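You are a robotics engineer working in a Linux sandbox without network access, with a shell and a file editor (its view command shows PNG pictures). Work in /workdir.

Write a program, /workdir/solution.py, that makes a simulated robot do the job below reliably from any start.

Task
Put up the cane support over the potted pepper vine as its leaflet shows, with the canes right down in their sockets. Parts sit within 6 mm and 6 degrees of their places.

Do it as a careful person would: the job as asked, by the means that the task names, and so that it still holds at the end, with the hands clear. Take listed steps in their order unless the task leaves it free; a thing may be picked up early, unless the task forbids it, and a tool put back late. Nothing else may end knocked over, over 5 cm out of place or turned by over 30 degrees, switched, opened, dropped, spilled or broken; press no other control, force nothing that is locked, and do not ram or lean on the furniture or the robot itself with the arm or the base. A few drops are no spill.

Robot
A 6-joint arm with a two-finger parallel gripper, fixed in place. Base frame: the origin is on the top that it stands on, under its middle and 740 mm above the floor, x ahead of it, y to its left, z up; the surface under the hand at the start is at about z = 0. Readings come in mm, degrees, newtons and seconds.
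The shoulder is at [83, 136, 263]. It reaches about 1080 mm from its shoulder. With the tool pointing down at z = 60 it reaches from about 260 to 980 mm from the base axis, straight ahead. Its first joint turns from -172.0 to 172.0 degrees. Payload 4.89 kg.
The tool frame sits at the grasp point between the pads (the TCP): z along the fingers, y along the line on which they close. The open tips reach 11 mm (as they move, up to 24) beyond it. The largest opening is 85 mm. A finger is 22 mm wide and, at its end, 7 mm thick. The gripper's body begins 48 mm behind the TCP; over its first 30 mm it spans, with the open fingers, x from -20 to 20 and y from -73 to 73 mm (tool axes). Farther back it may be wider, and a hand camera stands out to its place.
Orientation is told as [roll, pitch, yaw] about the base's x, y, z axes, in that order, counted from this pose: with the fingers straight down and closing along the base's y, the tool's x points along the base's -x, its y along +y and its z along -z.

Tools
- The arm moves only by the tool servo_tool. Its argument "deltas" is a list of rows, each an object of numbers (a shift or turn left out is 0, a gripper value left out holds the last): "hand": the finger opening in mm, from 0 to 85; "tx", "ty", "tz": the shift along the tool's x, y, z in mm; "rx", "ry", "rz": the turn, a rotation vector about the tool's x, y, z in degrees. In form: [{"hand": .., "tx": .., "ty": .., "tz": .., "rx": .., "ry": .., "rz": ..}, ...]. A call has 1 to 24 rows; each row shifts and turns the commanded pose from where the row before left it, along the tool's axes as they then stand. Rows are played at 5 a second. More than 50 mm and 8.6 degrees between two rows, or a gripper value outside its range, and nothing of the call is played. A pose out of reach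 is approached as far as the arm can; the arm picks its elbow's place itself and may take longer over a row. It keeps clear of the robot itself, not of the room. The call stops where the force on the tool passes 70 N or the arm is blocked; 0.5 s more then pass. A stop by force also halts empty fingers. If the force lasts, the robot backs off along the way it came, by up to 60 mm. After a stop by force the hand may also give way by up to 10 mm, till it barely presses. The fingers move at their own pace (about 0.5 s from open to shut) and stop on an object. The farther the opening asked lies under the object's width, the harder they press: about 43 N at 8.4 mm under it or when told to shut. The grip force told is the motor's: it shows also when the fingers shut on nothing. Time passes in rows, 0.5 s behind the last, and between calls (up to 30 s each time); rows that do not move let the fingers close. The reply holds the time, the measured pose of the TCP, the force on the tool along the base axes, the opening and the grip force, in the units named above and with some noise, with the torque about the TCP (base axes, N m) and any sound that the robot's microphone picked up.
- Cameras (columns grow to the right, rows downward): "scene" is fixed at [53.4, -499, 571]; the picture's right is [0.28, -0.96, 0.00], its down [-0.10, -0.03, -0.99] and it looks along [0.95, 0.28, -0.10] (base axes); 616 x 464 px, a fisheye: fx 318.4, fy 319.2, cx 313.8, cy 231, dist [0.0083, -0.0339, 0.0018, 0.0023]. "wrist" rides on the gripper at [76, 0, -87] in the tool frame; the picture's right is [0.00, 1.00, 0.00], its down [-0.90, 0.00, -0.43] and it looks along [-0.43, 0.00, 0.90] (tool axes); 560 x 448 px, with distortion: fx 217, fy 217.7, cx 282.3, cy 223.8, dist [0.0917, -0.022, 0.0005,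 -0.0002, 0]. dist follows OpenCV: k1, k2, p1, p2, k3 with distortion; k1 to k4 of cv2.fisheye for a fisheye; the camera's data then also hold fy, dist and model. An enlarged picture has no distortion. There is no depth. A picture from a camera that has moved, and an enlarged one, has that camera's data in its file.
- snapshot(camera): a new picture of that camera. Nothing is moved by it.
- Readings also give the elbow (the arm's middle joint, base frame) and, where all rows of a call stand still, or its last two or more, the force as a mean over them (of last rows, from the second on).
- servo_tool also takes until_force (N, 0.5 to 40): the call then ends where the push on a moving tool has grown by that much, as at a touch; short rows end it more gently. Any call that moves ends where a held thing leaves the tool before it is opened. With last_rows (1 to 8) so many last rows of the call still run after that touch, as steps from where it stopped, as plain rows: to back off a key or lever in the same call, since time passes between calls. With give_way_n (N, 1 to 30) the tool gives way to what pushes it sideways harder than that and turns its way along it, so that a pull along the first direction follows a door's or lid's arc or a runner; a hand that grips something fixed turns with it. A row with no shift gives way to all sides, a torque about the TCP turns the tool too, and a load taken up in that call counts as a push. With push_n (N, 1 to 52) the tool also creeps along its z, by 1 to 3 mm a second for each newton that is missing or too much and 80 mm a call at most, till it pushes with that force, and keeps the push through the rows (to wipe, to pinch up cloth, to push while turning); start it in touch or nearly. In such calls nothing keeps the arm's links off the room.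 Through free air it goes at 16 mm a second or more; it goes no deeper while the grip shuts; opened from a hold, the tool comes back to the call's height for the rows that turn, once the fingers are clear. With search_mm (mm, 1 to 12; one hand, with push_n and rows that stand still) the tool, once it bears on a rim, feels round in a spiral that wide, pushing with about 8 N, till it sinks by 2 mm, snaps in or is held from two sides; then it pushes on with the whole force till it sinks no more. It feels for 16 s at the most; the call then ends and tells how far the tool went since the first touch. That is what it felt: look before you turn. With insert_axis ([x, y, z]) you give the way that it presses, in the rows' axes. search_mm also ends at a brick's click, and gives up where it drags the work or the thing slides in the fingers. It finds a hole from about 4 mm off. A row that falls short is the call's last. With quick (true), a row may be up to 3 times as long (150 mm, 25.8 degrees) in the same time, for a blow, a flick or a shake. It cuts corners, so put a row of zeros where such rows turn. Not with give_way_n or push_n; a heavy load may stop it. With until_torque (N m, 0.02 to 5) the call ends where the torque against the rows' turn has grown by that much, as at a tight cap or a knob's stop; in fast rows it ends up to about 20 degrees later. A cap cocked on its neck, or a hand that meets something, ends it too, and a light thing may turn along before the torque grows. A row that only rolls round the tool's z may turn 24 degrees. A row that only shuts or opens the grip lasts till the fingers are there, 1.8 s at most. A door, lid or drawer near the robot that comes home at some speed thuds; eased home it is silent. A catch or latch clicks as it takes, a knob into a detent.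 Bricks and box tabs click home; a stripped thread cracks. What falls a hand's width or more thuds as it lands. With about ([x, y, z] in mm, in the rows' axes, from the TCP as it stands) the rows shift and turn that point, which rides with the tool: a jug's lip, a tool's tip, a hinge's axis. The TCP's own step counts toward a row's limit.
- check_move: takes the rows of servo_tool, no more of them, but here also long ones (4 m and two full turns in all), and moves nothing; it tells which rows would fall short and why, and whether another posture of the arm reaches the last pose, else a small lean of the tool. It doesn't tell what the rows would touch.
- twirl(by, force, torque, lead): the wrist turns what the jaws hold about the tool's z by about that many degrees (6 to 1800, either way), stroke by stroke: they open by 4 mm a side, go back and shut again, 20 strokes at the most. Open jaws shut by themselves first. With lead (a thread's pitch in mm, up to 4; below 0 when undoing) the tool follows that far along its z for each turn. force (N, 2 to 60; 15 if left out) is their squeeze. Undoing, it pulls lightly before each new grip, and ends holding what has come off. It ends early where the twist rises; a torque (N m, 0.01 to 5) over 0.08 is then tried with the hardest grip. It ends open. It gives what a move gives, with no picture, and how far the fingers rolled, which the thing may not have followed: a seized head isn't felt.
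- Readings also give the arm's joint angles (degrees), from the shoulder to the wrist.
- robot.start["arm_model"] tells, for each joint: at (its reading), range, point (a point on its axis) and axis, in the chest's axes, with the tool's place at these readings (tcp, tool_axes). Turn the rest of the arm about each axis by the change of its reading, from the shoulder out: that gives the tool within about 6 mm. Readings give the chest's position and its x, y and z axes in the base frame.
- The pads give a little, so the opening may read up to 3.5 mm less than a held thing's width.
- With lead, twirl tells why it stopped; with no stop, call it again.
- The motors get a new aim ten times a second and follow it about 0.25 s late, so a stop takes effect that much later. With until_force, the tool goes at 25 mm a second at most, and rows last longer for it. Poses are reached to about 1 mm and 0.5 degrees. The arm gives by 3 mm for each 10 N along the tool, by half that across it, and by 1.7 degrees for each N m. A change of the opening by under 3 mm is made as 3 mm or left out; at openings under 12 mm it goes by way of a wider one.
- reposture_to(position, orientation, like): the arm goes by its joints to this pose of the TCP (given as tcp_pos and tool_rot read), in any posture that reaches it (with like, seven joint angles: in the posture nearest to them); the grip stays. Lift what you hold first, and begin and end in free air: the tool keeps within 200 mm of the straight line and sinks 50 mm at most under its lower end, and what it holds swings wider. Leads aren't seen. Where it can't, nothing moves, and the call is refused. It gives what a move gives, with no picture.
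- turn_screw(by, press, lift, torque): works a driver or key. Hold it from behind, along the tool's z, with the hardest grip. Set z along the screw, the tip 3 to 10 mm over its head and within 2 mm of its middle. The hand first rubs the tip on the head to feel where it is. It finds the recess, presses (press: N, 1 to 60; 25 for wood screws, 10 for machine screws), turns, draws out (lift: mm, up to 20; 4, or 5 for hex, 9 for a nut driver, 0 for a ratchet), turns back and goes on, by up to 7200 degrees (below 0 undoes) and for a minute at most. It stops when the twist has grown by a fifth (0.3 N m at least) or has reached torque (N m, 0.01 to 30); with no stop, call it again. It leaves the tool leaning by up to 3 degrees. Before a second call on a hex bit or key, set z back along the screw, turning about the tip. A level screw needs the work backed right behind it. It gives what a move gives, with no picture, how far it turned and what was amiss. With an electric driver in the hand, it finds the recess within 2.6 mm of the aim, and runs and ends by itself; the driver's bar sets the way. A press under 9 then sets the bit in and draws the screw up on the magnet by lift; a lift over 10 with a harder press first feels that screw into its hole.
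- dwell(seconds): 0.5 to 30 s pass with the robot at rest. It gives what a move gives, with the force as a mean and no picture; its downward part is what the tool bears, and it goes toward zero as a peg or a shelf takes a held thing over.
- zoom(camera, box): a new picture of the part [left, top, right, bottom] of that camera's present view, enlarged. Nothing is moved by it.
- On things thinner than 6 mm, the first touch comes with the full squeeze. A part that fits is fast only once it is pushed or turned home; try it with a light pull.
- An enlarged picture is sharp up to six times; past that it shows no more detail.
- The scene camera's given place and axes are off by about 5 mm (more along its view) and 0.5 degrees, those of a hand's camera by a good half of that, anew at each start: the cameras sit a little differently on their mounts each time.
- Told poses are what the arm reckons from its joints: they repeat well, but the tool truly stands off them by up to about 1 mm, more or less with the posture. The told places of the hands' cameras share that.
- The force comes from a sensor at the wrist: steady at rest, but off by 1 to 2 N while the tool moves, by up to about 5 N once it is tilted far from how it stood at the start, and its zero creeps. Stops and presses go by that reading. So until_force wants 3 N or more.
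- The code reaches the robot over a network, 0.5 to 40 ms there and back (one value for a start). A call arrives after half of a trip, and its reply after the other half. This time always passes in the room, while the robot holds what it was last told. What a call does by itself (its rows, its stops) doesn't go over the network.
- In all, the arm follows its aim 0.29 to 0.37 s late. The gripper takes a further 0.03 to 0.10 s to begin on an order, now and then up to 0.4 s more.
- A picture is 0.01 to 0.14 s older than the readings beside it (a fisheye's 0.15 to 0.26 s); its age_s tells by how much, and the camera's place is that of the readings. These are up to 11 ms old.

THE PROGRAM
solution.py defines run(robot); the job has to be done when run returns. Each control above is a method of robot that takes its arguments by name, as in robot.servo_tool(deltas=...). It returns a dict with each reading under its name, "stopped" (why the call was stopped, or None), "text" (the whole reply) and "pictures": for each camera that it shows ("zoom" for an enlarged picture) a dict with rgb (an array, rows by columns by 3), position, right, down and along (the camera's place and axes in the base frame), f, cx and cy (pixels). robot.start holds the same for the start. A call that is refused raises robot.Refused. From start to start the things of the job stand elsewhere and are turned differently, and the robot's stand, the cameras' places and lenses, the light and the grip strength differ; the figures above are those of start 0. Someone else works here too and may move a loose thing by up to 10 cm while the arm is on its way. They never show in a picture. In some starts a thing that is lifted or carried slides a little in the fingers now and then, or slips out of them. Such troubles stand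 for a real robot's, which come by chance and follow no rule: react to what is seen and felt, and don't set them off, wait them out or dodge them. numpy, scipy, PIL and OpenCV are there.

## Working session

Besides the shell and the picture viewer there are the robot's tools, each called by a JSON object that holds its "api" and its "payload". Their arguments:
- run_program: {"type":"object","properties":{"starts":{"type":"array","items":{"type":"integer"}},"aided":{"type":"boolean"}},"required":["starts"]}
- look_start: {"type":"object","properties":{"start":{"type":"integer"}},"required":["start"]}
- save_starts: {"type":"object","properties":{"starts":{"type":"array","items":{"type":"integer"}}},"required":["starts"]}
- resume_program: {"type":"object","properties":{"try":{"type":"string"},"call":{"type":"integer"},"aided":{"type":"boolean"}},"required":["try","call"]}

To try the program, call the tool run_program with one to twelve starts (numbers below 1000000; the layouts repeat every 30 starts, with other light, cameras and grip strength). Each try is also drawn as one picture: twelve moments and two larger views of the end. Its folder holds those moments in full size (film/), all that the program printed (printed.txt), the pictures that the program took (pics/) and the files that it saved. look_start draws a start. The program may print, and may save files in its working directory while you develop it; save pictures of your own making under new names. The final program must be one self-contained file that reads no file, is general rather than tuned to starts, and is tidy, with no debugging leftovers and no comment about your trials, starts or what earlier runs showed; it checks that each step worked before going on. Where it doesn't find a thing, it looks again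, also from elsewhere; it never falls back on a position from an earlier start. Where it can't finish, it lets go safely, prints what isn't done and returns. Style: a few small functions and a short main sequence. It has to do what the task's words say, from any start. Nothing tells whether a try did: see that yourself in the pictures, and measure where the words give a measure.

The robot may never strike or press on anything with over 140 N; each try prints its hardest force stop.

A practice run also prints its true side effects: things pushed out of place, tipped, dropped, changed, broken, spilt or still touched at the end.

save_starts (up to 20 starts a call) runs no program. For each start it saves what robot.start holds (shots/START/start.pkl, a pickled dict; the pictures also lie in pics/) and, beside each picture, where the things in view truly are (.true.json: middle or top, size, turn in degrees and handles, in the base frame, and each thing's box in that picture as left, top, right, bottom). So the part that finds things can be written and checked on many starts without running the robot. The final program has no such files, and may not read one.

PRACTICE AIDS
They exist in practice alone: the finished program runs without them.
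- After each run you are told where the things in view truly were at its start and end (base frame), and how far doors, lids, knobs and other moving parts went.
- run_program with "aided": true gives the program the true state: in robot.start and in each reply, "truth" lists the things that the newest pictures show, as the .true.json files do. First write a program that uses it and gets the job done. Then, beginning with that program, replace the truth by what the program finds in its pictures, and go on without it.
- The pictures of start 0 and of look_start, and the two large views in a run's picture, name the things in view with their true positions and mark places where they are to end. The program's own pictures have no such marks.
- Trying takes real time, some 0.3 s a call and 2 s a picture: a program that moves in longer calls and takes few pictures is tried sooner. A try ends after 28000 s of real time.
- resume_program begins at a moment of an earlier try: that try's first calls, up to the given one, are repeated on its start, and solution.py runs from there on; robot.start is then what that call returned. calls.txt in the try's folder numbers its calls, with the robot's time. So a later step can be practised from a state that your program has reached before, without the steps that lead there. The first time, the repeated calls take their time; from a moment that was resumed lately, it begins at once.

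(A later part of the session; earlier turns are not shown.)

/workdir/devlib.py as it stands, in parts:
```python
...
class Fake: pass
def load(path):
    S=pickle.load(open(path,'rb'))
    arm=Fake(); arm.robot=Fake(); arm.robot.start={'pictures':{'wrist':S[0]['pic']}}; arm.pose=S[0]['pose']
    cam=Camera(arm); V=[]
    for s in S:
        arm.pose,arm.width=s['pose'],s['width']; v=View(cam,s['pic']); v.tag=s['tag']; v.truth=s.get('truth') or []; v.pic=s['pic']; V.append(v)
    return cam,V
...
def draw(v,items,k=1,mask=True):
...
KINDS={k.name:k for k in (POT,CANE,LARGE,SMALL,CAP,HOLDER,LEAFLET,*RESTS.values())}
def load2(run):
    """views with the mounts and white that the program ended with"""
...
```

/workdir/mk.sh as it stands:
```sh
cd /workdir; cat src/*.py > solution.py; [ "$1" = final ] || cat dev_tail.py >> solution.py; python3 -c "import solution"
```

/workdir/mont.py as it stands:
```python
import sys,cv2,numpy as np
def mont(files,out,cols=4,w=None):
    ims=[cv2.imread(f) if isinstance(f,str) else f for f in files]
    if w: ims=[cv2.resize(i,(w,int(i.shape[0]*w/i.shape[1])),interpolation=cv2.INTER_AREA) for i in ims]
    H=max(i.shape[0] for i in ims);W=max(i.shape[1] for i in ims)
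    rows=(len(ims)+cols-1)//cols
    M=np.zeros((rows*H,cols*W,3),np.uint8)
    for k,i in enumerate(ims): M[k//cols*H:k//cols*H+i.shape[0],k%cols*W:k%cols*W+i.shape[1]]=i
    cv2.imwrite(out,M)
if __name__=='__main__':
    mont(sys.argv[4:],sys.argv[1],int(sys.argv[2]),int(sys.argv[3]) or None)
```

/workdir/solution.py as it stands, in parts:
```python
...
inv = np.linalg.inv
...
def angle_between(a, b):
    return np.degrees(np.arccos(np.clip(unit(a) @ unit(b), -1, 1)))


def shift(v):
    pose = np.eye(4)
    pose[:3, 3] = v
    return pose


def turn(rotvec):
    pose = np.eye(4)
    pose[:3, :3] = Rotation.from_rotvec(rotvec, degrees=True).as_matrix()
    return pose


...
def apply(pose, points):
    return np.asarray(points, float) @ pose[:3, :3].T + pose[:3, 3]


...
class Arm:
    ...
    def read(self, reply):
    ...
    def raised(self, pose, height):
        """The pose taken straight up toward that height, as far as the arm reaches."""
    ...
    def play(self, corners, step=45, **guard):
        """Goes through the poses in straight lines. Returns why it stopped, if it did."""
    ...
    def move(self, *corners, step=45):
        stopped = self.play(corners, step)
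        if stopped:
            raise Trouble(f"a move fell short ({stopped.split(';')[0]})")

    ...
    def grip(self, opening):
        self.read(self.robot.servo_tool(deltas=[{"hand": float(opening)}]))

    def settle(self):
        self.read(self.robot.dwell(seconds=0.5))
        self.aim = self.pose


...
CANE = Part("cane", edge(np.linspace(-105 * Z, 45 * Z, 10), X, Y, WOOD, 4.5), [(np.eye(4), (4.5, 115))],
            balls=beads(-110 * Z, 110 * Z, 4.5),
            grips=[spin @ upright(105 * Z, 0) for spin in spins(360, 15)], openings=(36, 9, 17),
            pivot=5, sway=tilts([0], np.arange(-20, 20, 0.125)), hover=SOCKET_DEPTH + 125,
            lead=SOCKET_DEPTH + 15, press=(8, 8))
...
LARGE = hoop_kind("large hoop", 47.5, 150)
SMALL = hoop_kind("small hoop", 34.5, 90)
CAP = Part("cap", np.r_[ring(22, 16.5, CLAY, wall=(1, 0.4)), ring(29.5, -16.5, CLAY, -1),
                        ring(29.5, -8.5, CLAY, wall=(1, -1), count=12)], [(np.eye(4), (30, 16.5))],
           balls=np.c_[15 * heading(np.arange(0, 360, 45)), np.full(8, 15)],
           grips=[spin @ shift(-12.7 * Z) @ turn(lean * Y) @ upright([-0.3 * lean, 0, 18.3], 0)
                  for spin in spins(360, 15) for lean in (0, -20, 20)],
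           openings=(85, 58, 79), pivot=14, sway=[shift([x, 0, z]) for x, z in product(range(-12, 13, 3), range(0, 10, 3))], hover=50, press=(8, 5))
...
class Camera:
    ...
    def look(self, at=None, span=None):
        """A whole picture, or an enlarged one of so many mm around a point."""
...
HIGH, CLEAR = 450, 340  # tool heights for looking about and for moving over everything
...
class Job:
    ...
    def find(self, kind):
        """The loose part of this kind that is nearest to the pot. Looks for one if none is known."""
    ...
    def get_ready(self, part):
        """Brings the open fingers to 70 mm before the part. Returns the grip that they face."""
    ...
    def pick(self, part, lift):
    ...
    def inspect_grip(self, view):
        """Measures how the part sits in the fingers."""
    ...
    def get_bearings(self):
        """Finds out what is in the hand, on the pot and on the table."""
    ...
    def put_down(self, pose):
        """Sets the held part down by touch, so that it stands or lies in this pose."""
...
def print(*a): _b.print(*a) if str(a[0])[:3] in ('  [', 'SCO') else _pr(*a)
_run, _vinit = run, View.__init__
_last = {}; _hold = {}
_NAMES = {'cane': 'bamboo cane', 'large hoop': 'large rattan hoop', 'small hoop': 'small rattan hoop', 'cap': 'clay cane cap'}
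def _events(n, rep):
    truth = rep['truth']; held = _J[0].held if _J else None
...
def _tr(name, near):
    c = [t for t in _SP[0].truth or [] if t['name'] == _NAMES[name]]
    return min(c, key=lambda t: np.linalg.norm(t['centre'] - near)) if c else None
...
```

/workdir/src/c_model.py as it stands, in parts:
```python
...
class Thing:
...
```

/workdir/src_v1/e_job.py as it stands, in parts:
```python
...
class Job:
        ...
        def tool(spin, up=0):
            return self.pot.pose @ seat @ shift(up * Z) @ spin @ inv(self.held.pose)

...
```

{"api": "run_program", "payload": {"starts": [205,207,212,216,217], "aided": true}}

```text
start 205: the program ran to its end; ended at 588 s after 411 calls; force stops 0; side effects: none; picture: runs/042_start205/film.png
truly, at the start (base frame, mm): pepper vine pot middle [416.0, -361.0, 84.0], turned 180.0 degrees; bamboo cane middle [690.0, -315.0, 120.0], turned 173.0 degrees; bamboo cane middle [682.0, -379.0, 120.0], turned 173.0 degrees; bamboo cane middle [674.0, -444.0, 120.0], turned 173.0 degrees; large rattan hoop middle [228.0, -289.0, 16.0], turned -156.0 degrees; small rattan hoop middle [575.0, -477.0, 16.0], turned -178.0 degrees; clay cane cap middle [470.0, -524.0, 17.0], turned -142.0 degrees; large hoop rest middle [228.0, -289.0, 6.0], turned -156.0 degrees; small hoop rest middle [575.0, -477.0, 6.0], turned -178.0 degrees
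truly, at the end (base frame, mm): pepper vine pot middle [416.0, -360.0, 84.0], turned 179.0 degrees; bamboo cane middle [690.0, -315.0, 120.0], turned 173.0 degrees; bamboo cane middle [682.0, -379.0, 120.0], turned 173.0 degrees; bamboo cane middle [674.0, -444.0, 120.0], turned 173.0 degrees; large rattan hoop middle [293.0, -311.0, 10.0], turned -55.0 degrees; small rattan hoop middle [562.0, -477.0, 16.0], turned -175.0 degrees; clay cane cap middle [470.0, -524.0, 17.0], turned -142.0 degrees; small hoop rest middle [576.0, -477.0, 6.0], turned -178.0 degrees; cane holder middle [683.0, -379.0, 23.0], turned 173.0 degrees; pepper vine support leaflet middle [163.0, -585.0, 133.0], turned -179.0 degrees
  [132] STOP stopped in row 4: the held thing left the tool; the commanded pose is  [275.2, -259.9, 91.5] 0.0
  [169] STOP stopped in row 5: the held thing left the tool; the commanded pose is  [279.0, -271.5, 275.7] 0.0
large hoop lean 23 8.3 8.6:0>3 8.6 8.6 8.6 8.6 8.6 8.6 8.6:0>3 8.6DROP z91 8.6 8.6 8.6 8.6:2>11DROP z275 off [ 293. -311.   10.]
small hoop lean 23 9.4 9.4:3>3 9.4 9.7 9.4:3>3 9.7 9.4 9.4 9.4 9.4:3>3 9.4 9.4:3>21 9.7 9.7:3>3 9.4 9.4 9.4 9.4 9.4:3>3 9.4 9.7 9.4:3>3 9.7 off [ 562. -477.   16.]

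start 207: the program ran to its end; ended at 600 s after 434 calls; force stops 0; side effects: none; picture: runs/042_start207/film.png
truly, at the start (base frame, mm): pepper vine pot middle [475.0, -241.0, 84.0], turned 176.0 degrees; bamboo cane middle [755.0, -171.0, 120.0], turned -174.0 degrees; bamboo cane middle [762.0, -235.0, 120.0], turned -174.0 degrees; bamboo cane middle [768.0, -300.0, 120.0], turned -174.0 degrees; large rattan hoop middle [276.0, -270.0, 16.0], turned -173.0 degrees; small rattan hoop middle [639.0, -304.0, 16.0], turned -167.0 degrees; clay cane cap middle [630.0, -83.0, 17.0], turned -21.0 degrees
truly, at the end (base frame, mm): pepper vine pot middle [475.0, -241.0, 84.0], turned 176.0 degrees; bamboo cane middle [755.0, -171.0, 120.0], turned -174.0 degrees; bamboo cane middle [762.0, -235.0, 120.0], turned -174.0 degrees; bamboo cane middle [768.0, -300.0, 120.0], turned -174.0 degrees; large rattan hoop middle [272.0, -252.0, 16.0], turned -159.0 degrees; small rattan hoop middle [638.0, -314.0, 16.0], turned -162.0 degrees; clay cane cap middle [630.0, -83.0, 17.0], turned -21.0 degrees; small hoop rest middle [641.0, -303.0, 6.0], turned -164.0 degrees; cane holder middle [762.0, -235.0, 23.0], turned -174.0 degrees
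  [175] STOP stopped in row 4: the held thing left the tool; the commanded pose is  [223.1, -296.5, 45.7] 0.0
large hoop lean 23 8.8 8.8 8.8 8.8 8.8 8.8:1>3 8.8 8.8 8.8 8.8:28>29 8.8 8.8 8.8 8.8:32>28 off [ 272. -252.   16.]
  [431] STOP stopped in row 5: the held thing left the tool; the commanded pose is  [617.1, -348.6, 92.7] 0.0
small hoop lean 23 9.2 9.2 9.2:1>3 9.2 9.2 9.2 9.7 9.7 9.7 9.7 9.2 9.2 9.2:3>3 9.2 9.2 9.2 9.2:0>5 9.7 9.2 9.2 9.7 9.2 9.2 9.7 9.7DROP z92

start 212: the program ran to its end; ended at 348 s after 247 calls; force stops 0; side effects: none; picture: runs/042_start212/film.png
truly, at the start (base frame, mm): pepper vine pot middle [419.0, -311.0, 84.0], turned 174.0 degrees; bamboo cane middle [631.0, -119.0, 120.0], turned -132.0 degrees; bamboo cane middle [679.0, -163.0, 120.0], turned -132.0 degrees; bamboo cane middle [727.0, -207.0, 120.0], turned -132.0 degrees; large rattan hoop middle [215.0, -312.0, 16.0], turned 165.0 degrees; small rattan hoop middle [496.0, -478.0, 16.0], turned -155.0 degrees; clay cane cap middle [514.0, -129.0, 17.0], turned 73.0 degrees; cane holder middle [679.0, -163.0, 23.0], turned -132.0 degrees
truly, at the end (base frame, mm): pepper vine pot middle [419.0, -311.0, 84.0], turned 174.0 degrees; bamboo cane middle [631.0, -119.0, 120.0], turned -132.0 degrees; bamboo cane middle [679.0, -163.0, 120.0], turned -132.0 degrees; bamboo cane middle [727.0, -207.0, 120.0], turned -132.0 degrees; large rattan hoop middle [285.0, -375.0, 4.0], turned 163.0 degrees; small rattan hoop middle [463.0, -496.0, 12.0], turned 14.0 degrees; clay cane cap middle [514.0, -129.0, 17.0], turned 73.0 degrees; small hoop rest middle [496.0, -478.0, 6.0], turned -155.0 degrees
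  [41] STOP stopped in row 5: the held thing left the tool; the commanded pose is  [258.9, -343.1, 91.4] 0.0
  [80] STOP stopped in row 6: the held thing left the tool; the commanded pose is  [263.8, -348.3, 33.2] 0.0
  [178] STOP stopped in row 5: the held thing left the tool; the commanded pose is  [253.5, -348.6, 285.9] 0.0
large hoop lean 23 8.6DROP z91 8.6 8.6 8.6 8.6:27>25 8.3:4>4 8.6:1>6 8.6 8.6 8.6 8.6 8.6 8.6 8.6:3>3 8.6:1>10DROP z285 off [ 285. -375.    4.]
  [244] STOP stopped in row 4: the held thing left the tool; the commanded pose is  [544.1, -464.2, 232.8] 0.0
small hoop lean 36 8.6:8>8 8.6:7>7 8.6:7>7 8.6:8>8 9.4:7>8 8.6:28>11DROP z232 off [ 463. -496.   12.]

start 216: the program ran to its end; ended at 206 s after 140 calls; force stops 0; side effects: none; picture: runs/042_start216/film.png
truly, at the start (base frame, mm): pepper vine pot middle [507.0, -165.0, 84.0], turned -49.0 degrees; bamboo cane middle [246.0, 21.0, 120.0], turned -63.0 degrees; bamboo cane middle [304.0, 50.0, 120.0], turned -63.0 degrees; bamboo cane middle [362.0, 80.0, 120.0], turned -63.0 degrees; large rattan hoop middle [628.0, -357.0, 16.0], turned -77.0 degrees; small rattan hoop middle [598.0, 20.0, 16.0], turned -76.0 degrees; clay cane cap middle [300.0, -241.0, 17.0], turned 162.0 degrees; small hoop rest middle [598.0, 20.0, 6.0], turned -76.0 degrees; pepper vine support leaflet middle [912.0, -246.0, 133.0], turned -47.0 degrees; cane holder middle [304.0, 50.0, 23.0], turned -63.0 degrees; large hoop rest middle [628.0, -357.0, 6.0], turned -77.0 degrees
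truly, at the end (base frame, mm): pepper vine pot middle [507.0, -165.0, 84.0], turned -49.0 degrees; bamboo cane middle [246.0, 21.0, 120.0], turned -63.0 degrees; bamboo cane middle [304.0, 50.0, 120.0], turned -63.0 degrees; bamboo cane middle [362.0, 80.0, 120.0], turned -63.0 degrees; large rattan hoop middle [689.0, -245.0, 4.0], turned -179.0 degrees; small rattan hoop middle [607.0, 4.0, 16.0], turned -75.0 degrees; clay cane cap middle [300.0, -241.0, 17.0], turned 162.0 degrees; small hoop rest middle [598.0, 20.0, 6.0], turned -76.0 degrees
  [112] STOP stopped in row 6: the held thing left the tool; the commanded pose is  [647.7, -410.9, 336.8] 0.0
large hoop lean 23 8.8 8.5:4>4 8.8 8.8:3>4 8.8 8.8 8.8 8.8:1>21DROP z336 off [ 689. -245.    4.]
  [137] STOP stopped in row 5: the held thing left the tool; the commanded pose is  [618.0, -15.6, 91.5] 0.0
small hoop lean 23 9.2 9.2:3>3DROP z91 off [607.   4.  16.]

start 217: the program ran to its end; ended at 711 s after 507 calls; force stops 0; side effects: none; picture: runs/042_start217/film.png
truly, at the start (base frame, mm): pepper vine pot middle [591.0, -101.0, 84.0], turned -49.0 degrees; bamboo cane middle [322.0, -35.0, 120.0], turned -30.0 degrees; bamboo cane middle [354.0, 21.0, 120.0], turned -30.0 degrees; bamboo cane middle [387.0, 77.0, 120.0], turned -30.0 degrees; large rattan hoop middle [688.0, -298.0, 16.0], turned -43.0 degrees; small rattan hoop middle [544.0, 80.0, 16.0], turned -63.0 degrees; clay cane cap middle [432.0, -185.0, 17.0], turned -55.0 degrees; large hoop rest middle [688.0, -298.0, 6.0], turned -43.0 degrees
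truly, at the end (base frame, mm): pepper vine pot middle [591.0, -101.0, 84.0], turned -49.0 degrees; bamboo cane middle [322.0, -35.0, 120.0], turned -30.0 degrees; bamboo cane middle [354.0, 21.0, 120.0], turned -30.0 degrees; bamboo cane middle [387.0, 77.0, 120.0], turned -30.0 degrees; large rattan hoop middle [676.0, -303.0, 16.0], turned -53.0 degrees; small rattan hoop middle [541.0, 91.0, 16.0], turned -70.0 degrees; clay cane cap middle [432.0, -185.0, 17.0], turned -55.0 degrees; small hoop rest middle [544.0, 78.0, 6.0], turned -64.0 degrees; cane holder middle [354.0, 21.0, 23.0], turned -30.0 degrees
large hoop lean 23 8.7 8.7 8.7 8.7 8.4 8.7 8.4 8.7 8.4 8.7 8.7 8.7 8.7 8.7 8.7 8.7 8.7 8.7 8.4 8.7 8.7 off [ 676. -303.   16.]
small hoop lean 23 9.6 9.6 9.6:3>3 9.6 9.3 9.3 9.6 9.3 9.3 9.3 9.3 9.3 9.3 9.3 9.3 9.6 9.6 9.6 9.6 9.3 9.3 9.3 9.6 9.3 9.3
```

```bash
cd /workdir && cat > exp2.py <<'E'


_events = lambda n, rep: None
VAR = [(0, 0), (0, 3), (4.5, 0), (6.5, 0)]
def _run(robot):
    job = Job(robot)
    for _ in range(2):
        try: job.get_bearings(); break
        except Trouble: pass
    arm = job.arm; rng = np.random.default_rng(0); robot.quiet = True
    for kind in (LARGE, SMALL):
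        kind.grips = [g for g in kind.grips if angle_between(g[:3, 2], -Z) < 30]
        part = job.find(kind); out = {v: [] for v in VAR}
        try: grip = job.get_ready(part)
        except Trouble: continue
        def state():
            t = _tr(kind.name, arm.pose[:3, 3]); return np.array(t['centre']), t['tilt']
        for n in range(60):
            c, tilt = state(); v = VAR[n % len(VAR)]
            if abs(c[2] - 16) > 1 or tilt > 1 or np.linalg.norm(c - part.pose[:3, 3]) > 22: break
            spin = turn(rng.uniform(-10, 10) * Z) @ grip @ shift(v[1] * Z)
            g = shift([*c[:2], 15.5]) @ spin; home = part.pose @ spin
            arm.move(g @ shift(-20 * Z), g, step=15); arm.grip(v[0]); arm.settle(); w = arm.width; low = arm.aim; worst = 0
            for _ in range(2):
                st = arm.play([shift(h * Z) @ home for h in (20, 35, 20, 35, 20, 35, 20)], 16); worst = max(worst, state()[1])
                if st: break
            out[v].append('D' if st else str(worst) if worst > 4 else '.')
            if st: arm.settle(); arm.grip(19); continue
            arm.play([home], 6, until_force=5); arm.grip(19); arm.settle(); arm.move(arm.aim @ shift(-20 * Z), step=15)
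        _b.print(kind.name[0], ' | '.join('%s %s' % (v, ' '.join(o).replace('. ', '.')) for v, o in out.items()))
        arm.move(arm.raised(arm.aim, CLEAR))
_score = lambda t: None
_pr = lambda *a: None
E
sh mk.sh; cat exp2.py >> solution.py
```

```text
(no output)
```

{"api": "run_program", "payload": {"starts": [205,207,212,216], "aided": true}}

```text
start 205: the program ran to its end; ended at 1302 s after 930 calls; force stops 0; side effects: none; picture: runs/043_start205/film.png
truly, at the start (base frame, mm): pepper vine pot middle [416.0, -361.0, 84.0], turned 180.0 degrees; bamboo cane middle [690.0, -315.0, 120.0], turned 173.0 degrees; bamboo cane middle [682.0, -379.0, 120.0], turned 173.0 degrees; bamboo cane middle [674.0, -444.0, 120.0], turned 173.0 degrees; large rattan hoop middle [228.0, -289.0, 16.0], turned -156.0 degrees; small rattan hoop middle [575.0, -477.0, 16.0], turned -178.0 degrees; clay cane cap middle [470.0, -524.0, 17.0], turned -142.0 degrees; large hoop rest middle [228.0, -289.0, 6.0], turned -156.0 degrees; small hoop rest middle [575.0, -477.0, 6.0], turned -178.0 degrees
truly, at the end (base frame, mm): pepper vine pot middle [414.0, -358.0, 84.0], turned 179.0 degrees; bamboo cane middle [690.0, -315.0, 120.0], turned 173.0 degrees; bamboo cane middle [682.0, -379.0, 120.0], turned 173.0 degrees; bamboo cane middle [674.0, -444.0, 120.0], turned 173.0 degrees; large rattan hoop middle [228.0, -289.0, 16.0], turned -176.0 degrees; small rattan hoop middle [580.0, -458.0, 14.0], turned -140.0 degrees; clay cane cap middle [470.0, -524.0, 17.0], turned -142.0 degrees; small hoop rest middle [591.0, -476.0, 6.0], turned -174.0 degrees; cane holder middle [683.0, -379.0, 23.0], turned 173.0 degrees
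l (0, 0) ............... | (0, 3) ............... | (4.5, 0) ......12 ........ | (6.5, 0) ...............
s (0, 0) .......... | (0, 3) 17 .18 16 .....14 | (4.5, 0) ......... | (6.5, 0) .........

start 207: the program ran to its end; ended at 1245 s after 940 calls; force stops 0; side effects: none; picture: runs/043_start207/film.png
truly, at the start (base frame, mm): pepper vine pot middle [475.0, -241.0, 84.0], turned 176.0 degrees; bamboo cane middle [755.0, -171.0, 120.0], turned -174.0 degrees; bamboo cane middle [762.0, -235.0, 120.0], turned -174.0 degrees; bamboo cane middle [768.0, -300.0, 120.0], turned -174.0 degrees; large rattan hoop middle [276.0, -270.0, 16.0], turned -173.0 degrees; small rattan hoop middle [639.0, -304.0, 16.0], turned -167.0 degrees; clay cane cap middle [630.0, -83.0, 17.0], turned -21.0 degrees
truly, at the end (base frame, mm): pepper vine pot middle [475.0, -241.0, 84.0], turned 176.0 degrees; bamboo cane middle [755.0, -171.0, 120.0], turned -174.0 degrees; bamboo cane middle [762.0, -235.0, 120.0], turned -174.0 degrees; bamboo cane middle [768.0, -300.0, 120.0], turned -174.0 degrees; large rattan hoop middle [249.0, -223.0, 10.0], turned -112.0 degrees; small rattan hoop middle [647.0, -310.0, 14.0], turned 149.0 degrees; clay cane cap middle [630.0, -83.0, 17.0], turned -21.0 degrees; small hoop rest middle [653.0, -290.0, 6.0], turned -162.0 degrees; cane holder middle [762.0, -235.0, 23.0], turned -174.0 degrees
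l (0, 0) ......16 ..... | (0, 3) 17 12 14 ....14 18 ... | (4.5, 0) ...14 ........ | (6.5, 0) .....10 .....D
s (0, 0) ............. | (0, 3) .7 D 9 .9 .5 13 .... | (4.5, 0) ............14 | (6.5, 0) ......14 .....

start 212: the program ran to its end; ended at 1553 s after 1124 calls; force stops 0; side effects: none; picture: runs/043_start212/film.png
truly, at the start (base frame, mm): pepper vine pot middle [419.0, -311.0, 84.0], turned 174.0 degrees; bamboo cane middle [631.0, -119.0, 120.0], turned -132.0 degrees; bamboo cane middle [679.0, -163.0, 120.0], turned -132.0 degrees; bamboo cane middle [727.0, -207.0, 120.0], turned -132.0 degrees; large rattan hoop middle [215.0, -312.0, 16.0], turned 165.0 degrees; small rattan hoop middle [496.0, -478.0, 16.0], turned -155.0 degrees; clay cane cap middle [514.0, -129.0, 17.0], turned 73.0 degrees; cane holder middle [679.0, -163.0, 23.0], turned -132.0 degrees
truly, at the end (base frame, mm): pepper vine pot middle [419.0, -310.0, 84.0], turned 174.0 degrees; bamboo cane middle [631.0, -119.0, 120.0], turned -132.0 degrees; bamboo cane middle [679.0, -163.0, 120.0], turned -132.0 degrees; bamboo cane middle [727.0, -207.0, 120.0], turned -132.0 degrees; large rattan hoop middle [216.0, -313.0, 16.0], turned -180.0 degrees; small rattan hoop middle [497.0, -479.0, 16.0], turned -150.0 degrees; clay cane cap middle [514.0, -129.0, 17.0], turned 73.0 degrees; small hoop rest middle [491.0, -483.0, 6.0], turned -153.0 degrees
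l (0, 0) ............... | (0, 3) 19 ..20 .18 15 ......20 . | (4.5, 0) ............... | (6.5, 0) ...............
s (0, 0) ...D ........... | (0, 3) 17 14 14 ............ | (4.5, 0) ............... | (6.5, 0) ...............

start 216: the program ran to its end; ended at 1590 s after 1124 calls; force stops 0; side effects: none; picture: runs/043_start216/film.png
truly, at the start (base frame, mm): pepper vine pot middle [507.0, -165.0, 84.0], turned -49.0 degrees; bamboo cane middle [246.0, 21.0, 120.0], turned -63.0 degrees; bamboo cane middle [304.0, 50.0, 120.0], turned -63.0 degrees; bamboo cane middle [362.0, 80.0, 120.0], turned -63.0 degrees; large rattan hoop middle [628.0, -357.0, 16.0], turned -77.0 degrees; small rattan hoop middle [598.0, 20.0, 16.0], turned -76.0 degrees; clay cane cap middle [300.0, -241.0, 17.0], turned 162.0 degrees; small hoop rest middle [598.0, 20.0, 6.0], turned -76.0 degrees; pepper vine support leaflet middle [912.0, -246.0, 133.0], turned -47.0 degrees; cane holder middle [304.0, 50.0, 23.0], turned -63.0 degrees; large hoop rest middle [628.0, -357.0, 6.0], turned -77.0 degrees
truly, at the end (base frame, mm): pepper vine pot middle [507.0, -165.0, 84.0], turned -49.0 degrees; bamboo cane middle [246.0, 21.0, 120.0], turned -63.0 degrees; bamboo cane middle [304.0, 50.0, 120.0], turned -63.0 degrees; bamboo cane middle [362.0, 80.0, 120.0], turned -63.0 degrees; large rattan hoop middle [628.0, -358.0, 16.0], turned -78.0 degrees; small rattan hoop middle [600.0, 20.0, 16.0], turned -56.0 degrees; clay cane cap middle [300.0, -241.0, 17.0], turned 162.0 degrees; small hoop rest middle [596.0, 25.0, 6.0], turned -68.0 degrees; cane holder middle [304.0, 50.0, 23.0], turned -63.0 degrees
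l (0, 0) ............... | (0, 3) ....14 ....12 ..15 15 5 | (4.5, 0) ............... | (6.5, 0) ...............
s (0, 0) ............... | (0, 3) .17 .17 17 ..17 17 ...... | (4.5, 0) .5 ............. | (6.5, 0) ....D ..........
```

```bash
cd /workdir && python3 - <<'E'
import cv2,numpy as np,pickle
S=pickle.load(open('runs/039_start216/shots.pkl','rb'))
ims=[]
for s in (S[0],[s for s in S if s['held'] and 'large' in s['held'][0]][1]):
    im=s['pic']['rgb'][230:350,(350 if s['width']>80 else 222):(470 if s['width']>80 else 342),::-1].astype(float)
    ims.append(cv2.resize(np.clip(255*(im/110)**.8,0,255).astype(np.uint8),None,fx=5,fy=5,interpolation=cv2.INTER_CUBIC))
cv2.imwrite('pics/m1.png',np.hstack(ims))
E
```

```text
Traceback (most recent call last):
  File "<stdin>", line 4, in <module>
KeyError: 'held'
```

View /workdir/pics/m1.png

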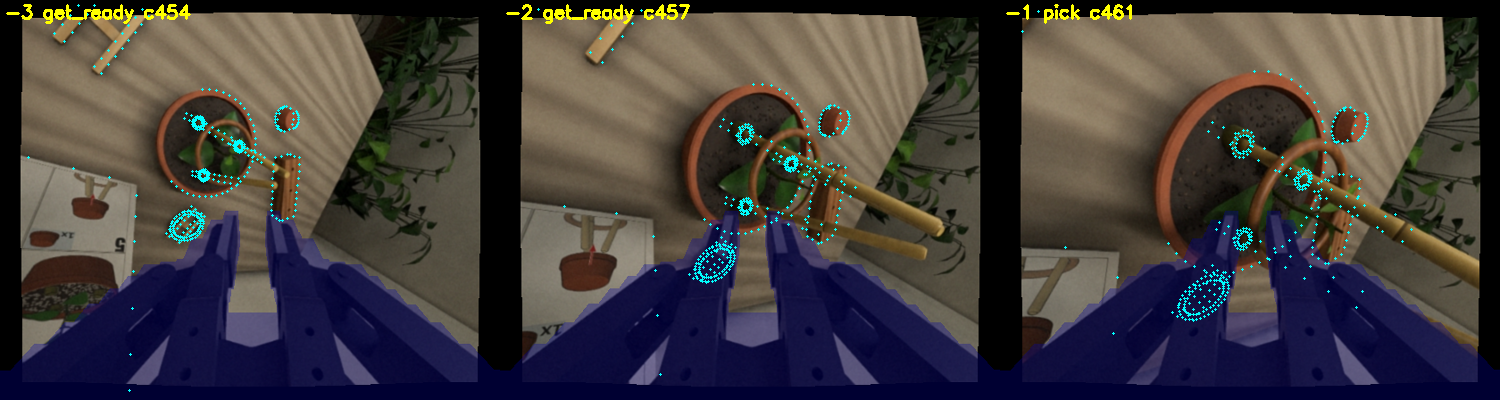

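```bash
cd /workdir && python3 - <<'E'
import cv2,numpy as np,pickle
S=pickle.load(open('runs/039_start216/shots.pkl','rb'))
ims=[]
for s in (S[0],[s for s in S[1:] if s['held'] and 'large' in s['held'][0]][1]):
    im=s['pic']['rgb'][230:350,(340 if s['width']>80 else 222):(460 if s['width']>80 else 342),::-1].astype(float)
    ims.append(cv2.resize(np.clip(255*(im/140)**.8,0,255).astype(np.uint8),None,fx=4,fy=4,interpolation=cv2.INTER_CUBIC))
cv2.imwrite('pics/m1.png',np.hstack(ims))
E
```

```text
(no output)
```

View /workdir/pics/m1.png

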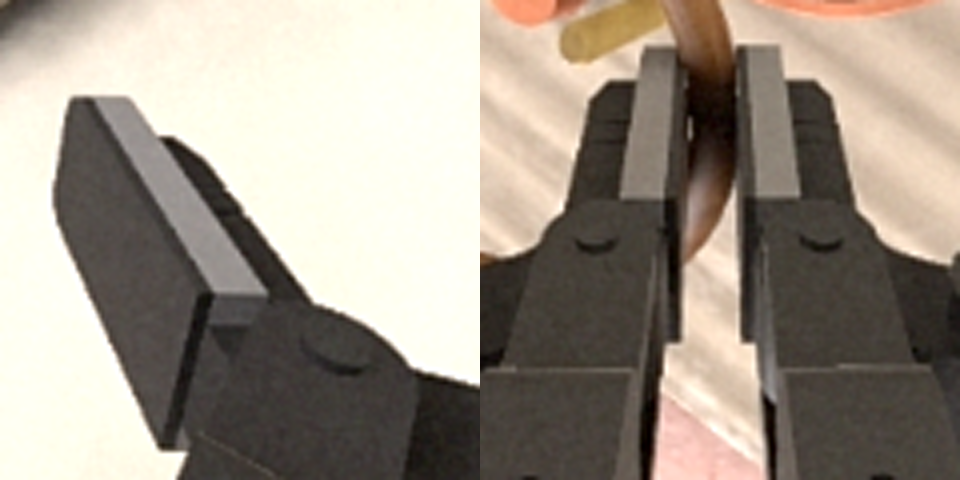

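```bash
cd /workdir && cat > exp3.py <<'E'


_events = lambda n, rep: None
def _run(robot):
    job = Job(robot)
    for _ in range(2):
        try: job.get_bearings(); break
        except Trouble: pass
    arm = job.arm
    for kind in (LARGE, CANE, CAP, SMALL):
        try:
            part = job.find(kind); job.pick(part, 60); out = []
            def state():
                t = _tr(kind.name, (arm.pose @ job.held.pose)[:3, 3]); return apply(inv(arm.pose), t['centre']), t['tilt']
            p0, t0 = state(); low = arm.aim; a = arm.robot.dwell(seconds=.5)['t']; out.append('w%.1f t%d %s' % (arm.width, t0, p0.round(0)))
            for n in range(90):
                if n % 30 >= 24: arm.read(arm.robot.dwell(seconds=2)); st = arm.width < 3
                else: st = arm.play([shift(220 * (1 - n % 2) * Z) @ low])
                p, t = state()
                if st or np.linalg.norm(p - p0) > 2.5: out.append('n%d %s t%d w%.1f' % (n, (p - p0).round(0), t, arm.width)); p0 = p
                if st: break
            _b.print(kind.name, '%.0fs' % (arm.robot.dwell(seconds=.5)['t'] - a), ' | '.join(out))
            if st: job.held = None; arm.grip(85); arm.move(arm.raised(arm.aim, CLEAR))
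            else: job.inspect_grip(job.camera.look()); job.put_down(job.origin); job.things.append(part)
        except Trouble as e: _b.print('T', e); break
_score = lambda t: None
_pr = lambda *a: None
E
sh mk.sh; cat exp3.py >> solution.py
```

```text
(no output)
```

{"api": "run_program", "payload": {"starts": [205,212,216,217], "aided": true}}

```text
start 205: the program ran to its end; ended at 97 s after 71 calls; force stops 0; side effects: none; picture: runs/044_start205/film.png
truly, at the start (base frame, mm): pepper vine pot middle [416.0, -361.0, 84.0], turned 180.0 degrees; bamboo cane middle [690.0, -315.0, 120.0], turned 173.0 degrees; bamboo cane middle [682.0, -379.0, 120.0], turned 173.0 degrees; bamboo cane middle [674.0, -444.0, 120.0], turned 173.0 degrees; large rattan hoop middle [228.0, -289.0, 16.0], turned -156.0 degrees; small rattan hoop middle [575.0, -477.0, 16.0], turned -178.0 degrees; clay cane cap middle [470.0, -524.0, 17.0], turned -142.0 degrees; large hoop rest middle [228.0, -289.0, 6.0], turned -156.0 degrees; small hoop rest middle [575.0, -477.0, 6.0], turned -178.0 degrees
truly, at the end (base frame, mm): pepper vine pot middle [476.0, -374.0, 84.0], turned 179.0 degrees; bamboo cane middle [690.0, -315.0, 120.0], turned 173.0 degrees; bamboo cane middle [682.0, -379.0, 120.0], turned 173.0 degrees; bamboo cane middle [674.0, -444.0, 120.0], turned 173.0 degrees; large rattan hoop middle [230.0, -288.0, 16.0], turned -156.0 degrees; small rattan hoop middle [575.0, -477.0, 16.0], turned -178.0 degrees; clay cane cap middle [470.0, -524.0, 17.0], turned -142.0 degrees; large hoop rest middle [228.0, -289.0, 6.0], turned -156.0 degrees; pepper vine support leaflet middle [163.0, -585.0, 133.0], turned -179.0 degrees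; small hoop rest middle [575.0, -477.0, 6.0], turned -178.0 degrees; cane holder middle [683.0, -379.0, 23.0], turned 173.0 degrees
T a move fell short (stopped in row 5: the held thing left the tool)

start 212: the program ran to its end; ended at 230 s after 136 calls; force stops 0; side effects: pv hoop large is still touched; picture: runs/044_start212/film.png
truly, at the start (base frame, mm): pepper vine pot middle [419.0, -311.0, 84.0], turned 174.0 degrees; bamboo cane middle [631.0, -119.0, 120.0], turned -132.0 degrees; bamboo cane middle [679.0, -163.0, 120.0], turned -132.0 degrees; bamboo cane middle [727.0, -207.0, 120.0], turned -132.0 degrees; large rattan hoop middle [215.0, -312.0, 16.0], turned 165.0 degrees; small rattan hoop middle [496.0, -478.0, 16.0], turned -155.0 degrees; clay cane cap middle [514.0, -129.0, 17.0], turned 73.0 degrees; cane holder middle [679.0, -163.0, 23.0], turned -132.0 degrees
truly, at the end (base frame, mm): pepper vine pot middle [419.0, -311.0, 84.0], turned 174.0 degrees; bamboo cane middle [631.0, -119.0, 120.0], turned -132.0 degrees; bamboo cane middle [679.0, -163.0, 120.0], turned -132.0 degrees; bamboo cane middle [727.0, -207.0, 120.0], turned -132.0 degrees; large rattan hoop middle [219.0, -315.0, 56.0], turned 162.0 degrees; small rattan hoop middle [496.0, -478.0, 16.0], turned -155.0 degrees; clay cane cap middle [514.0, -129.0, 17.0], turned 73.0 degrees; large hoop rest middle [215.0, -312.0, 6.0], turned 165.0 degrees; pepper vine support leaflet middle [153.0, -528.0, 133.0], turned 179.0 degrees; small hoop rest middle [496.0, -478.0, 6.0], turned -155.0 degrees
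large hoop 166s w8.6 t2 [ 1. 45. 36.] | n0 [ 0. -1.  2.] t1 w8.6 | n3 [-0. -2.  3.] t5 w8.6 | n5 [ 1. -7.  8.] t20 w7.9 | n16 [-2. -2.  2.] t24 w7.9 | n32 [ 3. -1.  2.] t25 w7.6 | n65 [-3.  0. -0.] t24 w7.6
T there is no room for the hand

start 216: the program ran to its end; ended at 842 s after 481 calls; force stops 0; side effects: pv hoop small is still touched; picture: runs/044_start216/film.png
truly, at the start (base frame, mm): pepper vine pot middle [507.0, -165.0, 84.0], turned -49.0 degrees; bamboo cane middle [246.0, 21.0, 120.0], turned -63.0 degrees; bamboo cane middle [304.0, 50.0, 120.0], turned -63.0 degrees; bamboo cane middle [362.0, 80.0, 120.0], turned -63.0 degrees; large rattan hoop middle [628.0, -357.0, 16.0], turned -77.0 degrees; small rattan hoop middle [598.0, 20.0, 16.0], turned -76.0 degrees; clay cane cap middle [300.0, -241.0, 17.0], turned 162.0 degrees; small hoop rest middle [598.0, 20.0, 6.0], turned -76.0 degrees; pepper vine support leaflet middle [912.0, -246.0, 133.0], turned -47.0 degrees; cane holder middle [304.0, 50.0, 23.0], turned -63.0 degrees; large hoop rest middle [628.0, -357.0, 6.0], turned -77.0 degrees
truly, at the end (base frame, mm): pepper vine pot middle [507.0, -165.0, 84.0], turned -49.0 degrees; bamboo cane middle [250.0, 20.0, 120.0], turned -63.0 degrees; bamboo cane middle [304.0, 50.0, 120.0], turned -63.0 degrees; bamboo cane middle [363.0, 80.0, 120.0], turned -59.0 degrees; large rattan hoop middle [629.0, -358.0, 16.0], turned -105.0 degrees; small rattan hoop middle [603.0, 3.0, 85.0], turned -76.0 degrees; clay cane cap middle [300.0, -241.0, 17.0], turned 154.0 degrees; small hoop rest middle [598.0, 20.0, 6.0], turned -76.0 degrees; cane holder middle [304.0, 50.0, 23.0], turned -63.0 degrees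; large hoop rest middle [628.0, -357.0, 6.0], turned -77.0 degrees; pepper vine support leaflet middle [912.0, -246.0, 133.0], turned -47.0 degrees
large hoop 168s w8.5 t2 [ 0. 44. 36.] | n6 [-1. -2.  4.] t4 w8.5 | n19 [-0. -3.  4.] t11 w8.5 | n20 [-0. -3.  4.] t17 w8.2 | n22 [ 1. -2.  3.] t21 w8.2 | n45 [-0. -2.  2.] t25 w7.5
cane 168s w8.8 t0 [ -0.   0. 105.] | n30 [-1. -0.  3.] t0 w8.8 | n47 [ 1. -0.  3.] t0 w8.8 | n64 [-0.  0.  2.] t0 w8.8 | n76 [-0. -0.  3.] t0 w8.8
cap 170s w58.8 t0 [-2.  0.  6.] | n5 [-2.  0.  3.] t1 w57.5 | n9 [-1. -1.  3.] t1 w57.5 | n71 [-2.  0.  4.] t5 w53.7 | n83 [-3. -0.  6.] t4 w50.3
small hoop 168s w9.5 t3 [-0. 32. 30.] | n31 [ 0. -1.  2.] t3 w9.2 | n35 [-0. -5.  8.] t20 w8.5 | n40 [ 0. -3. -9.] t27 w8.2 | n41 [ 1.  1. -2.] t26 w8.2 | n68 [-0. -1. -4.] t27 w8.2 | n69 [ 1.  1. -6.] t26 w8.2 | n73 [ 0. -3. -3.] t32 w9.9
T there is no room for the hand

start 217: the program ran to its end; ended at 838 s after 490 calls; force stops 0; side effects: none; picture: runs/044_start217/film.png
truly, at the start (base frame, mm): pepper vine pot middle [591.0, -101.0, 84.0], turned -49.0 degrees; bamboo cane middle [322.0, -35.0, 120.0], turned -30.0 degrees; bamboo cane middle [354.0, 21.0, 120.0], turned -30.0 degrees; bamboo cane middle [387.0, 77.0, 120.0], turned -30.0 degrees; large rattan hoop middle [688.0, -298.0, 16.0], turned -43.0 degrees; small rattan hoop middle [544.0, 80.0, 16.0], turned -63.0 degrees; clay cane cap middle [432.0, -185.0, 17.0], turned -55.0 degrees; large hoop rest middle [688.0, -298.0, 6.0], turned -43.0 degrees
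truly, at the end (base frame, mm): pepper vine pot middle [591.0, -101.0, 84.0], turned -49.0 degrees; bamboo cane middle [322.0, -35.0, 120.0], turned -30.0 degrees; bamboo cane middle [354.0, 22.0, 120.0], turned -30.0 degrees; bamboo cane middle [387.0, 77.0, 120.0], turned -30.0 degrees; large rattan hoop middle [687.0, -301.0, 16.0], turned 107.0 degrees; small rattan hoop middle [545.0, 80.0, 16.0], turned -57.0 degrees; clay cane cap middle [432.0, -186.0, 17.0], turned -54.0 degrees; small hoop rest middle [544.0, 80.0, 6.0], turned -63.0 degrees; cane holder middle [354.0, 21.0, 23.0], turned -30.0 degrees
large hoop 164s w8.7 t0 [ -1. -43.  36.] | n50 [1. 0. 3.] t2 w8.7
cane 164s w8.7 t0 [  0.  -1. 106.]
cap 164s w57.6 t0 [ 1. -0.  6.]
small hoop 164s w9.3 t0 [ -0. -31.  31.]
```

```bash
cd /workdir && python3 - <<'E'
from devlib import *
ims=[]
for r,calls in (('038_start201',(214,217,220)),('039_start215',(219,222,225))):
    cam,V=load2(r)
    for v in V:
        if v.s['call'] in calls and v.s.get('held'):
            h=v.s['held']; job=Job.__new__(Job); job.arm=Fake(); job.arm.pose=v.tool; job.held=Thing(KINDS[h[0]],h[1]); job.grasp=v.s['grasp']; job.inspect_grip(v)
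            im=draw(v,[(job.held.kind,v.tool@job.held.pose)],2.5)[330:830,450:950]; cv2.putText(im,'%s %d %.2f'%(r[-3:],v.s['call'],job.note),(5,18),0,.6,(0,255,255),2); ims.append(im)
mont(ims,'pics/m1.png',3,430)
E
```

```text
(no output)
```

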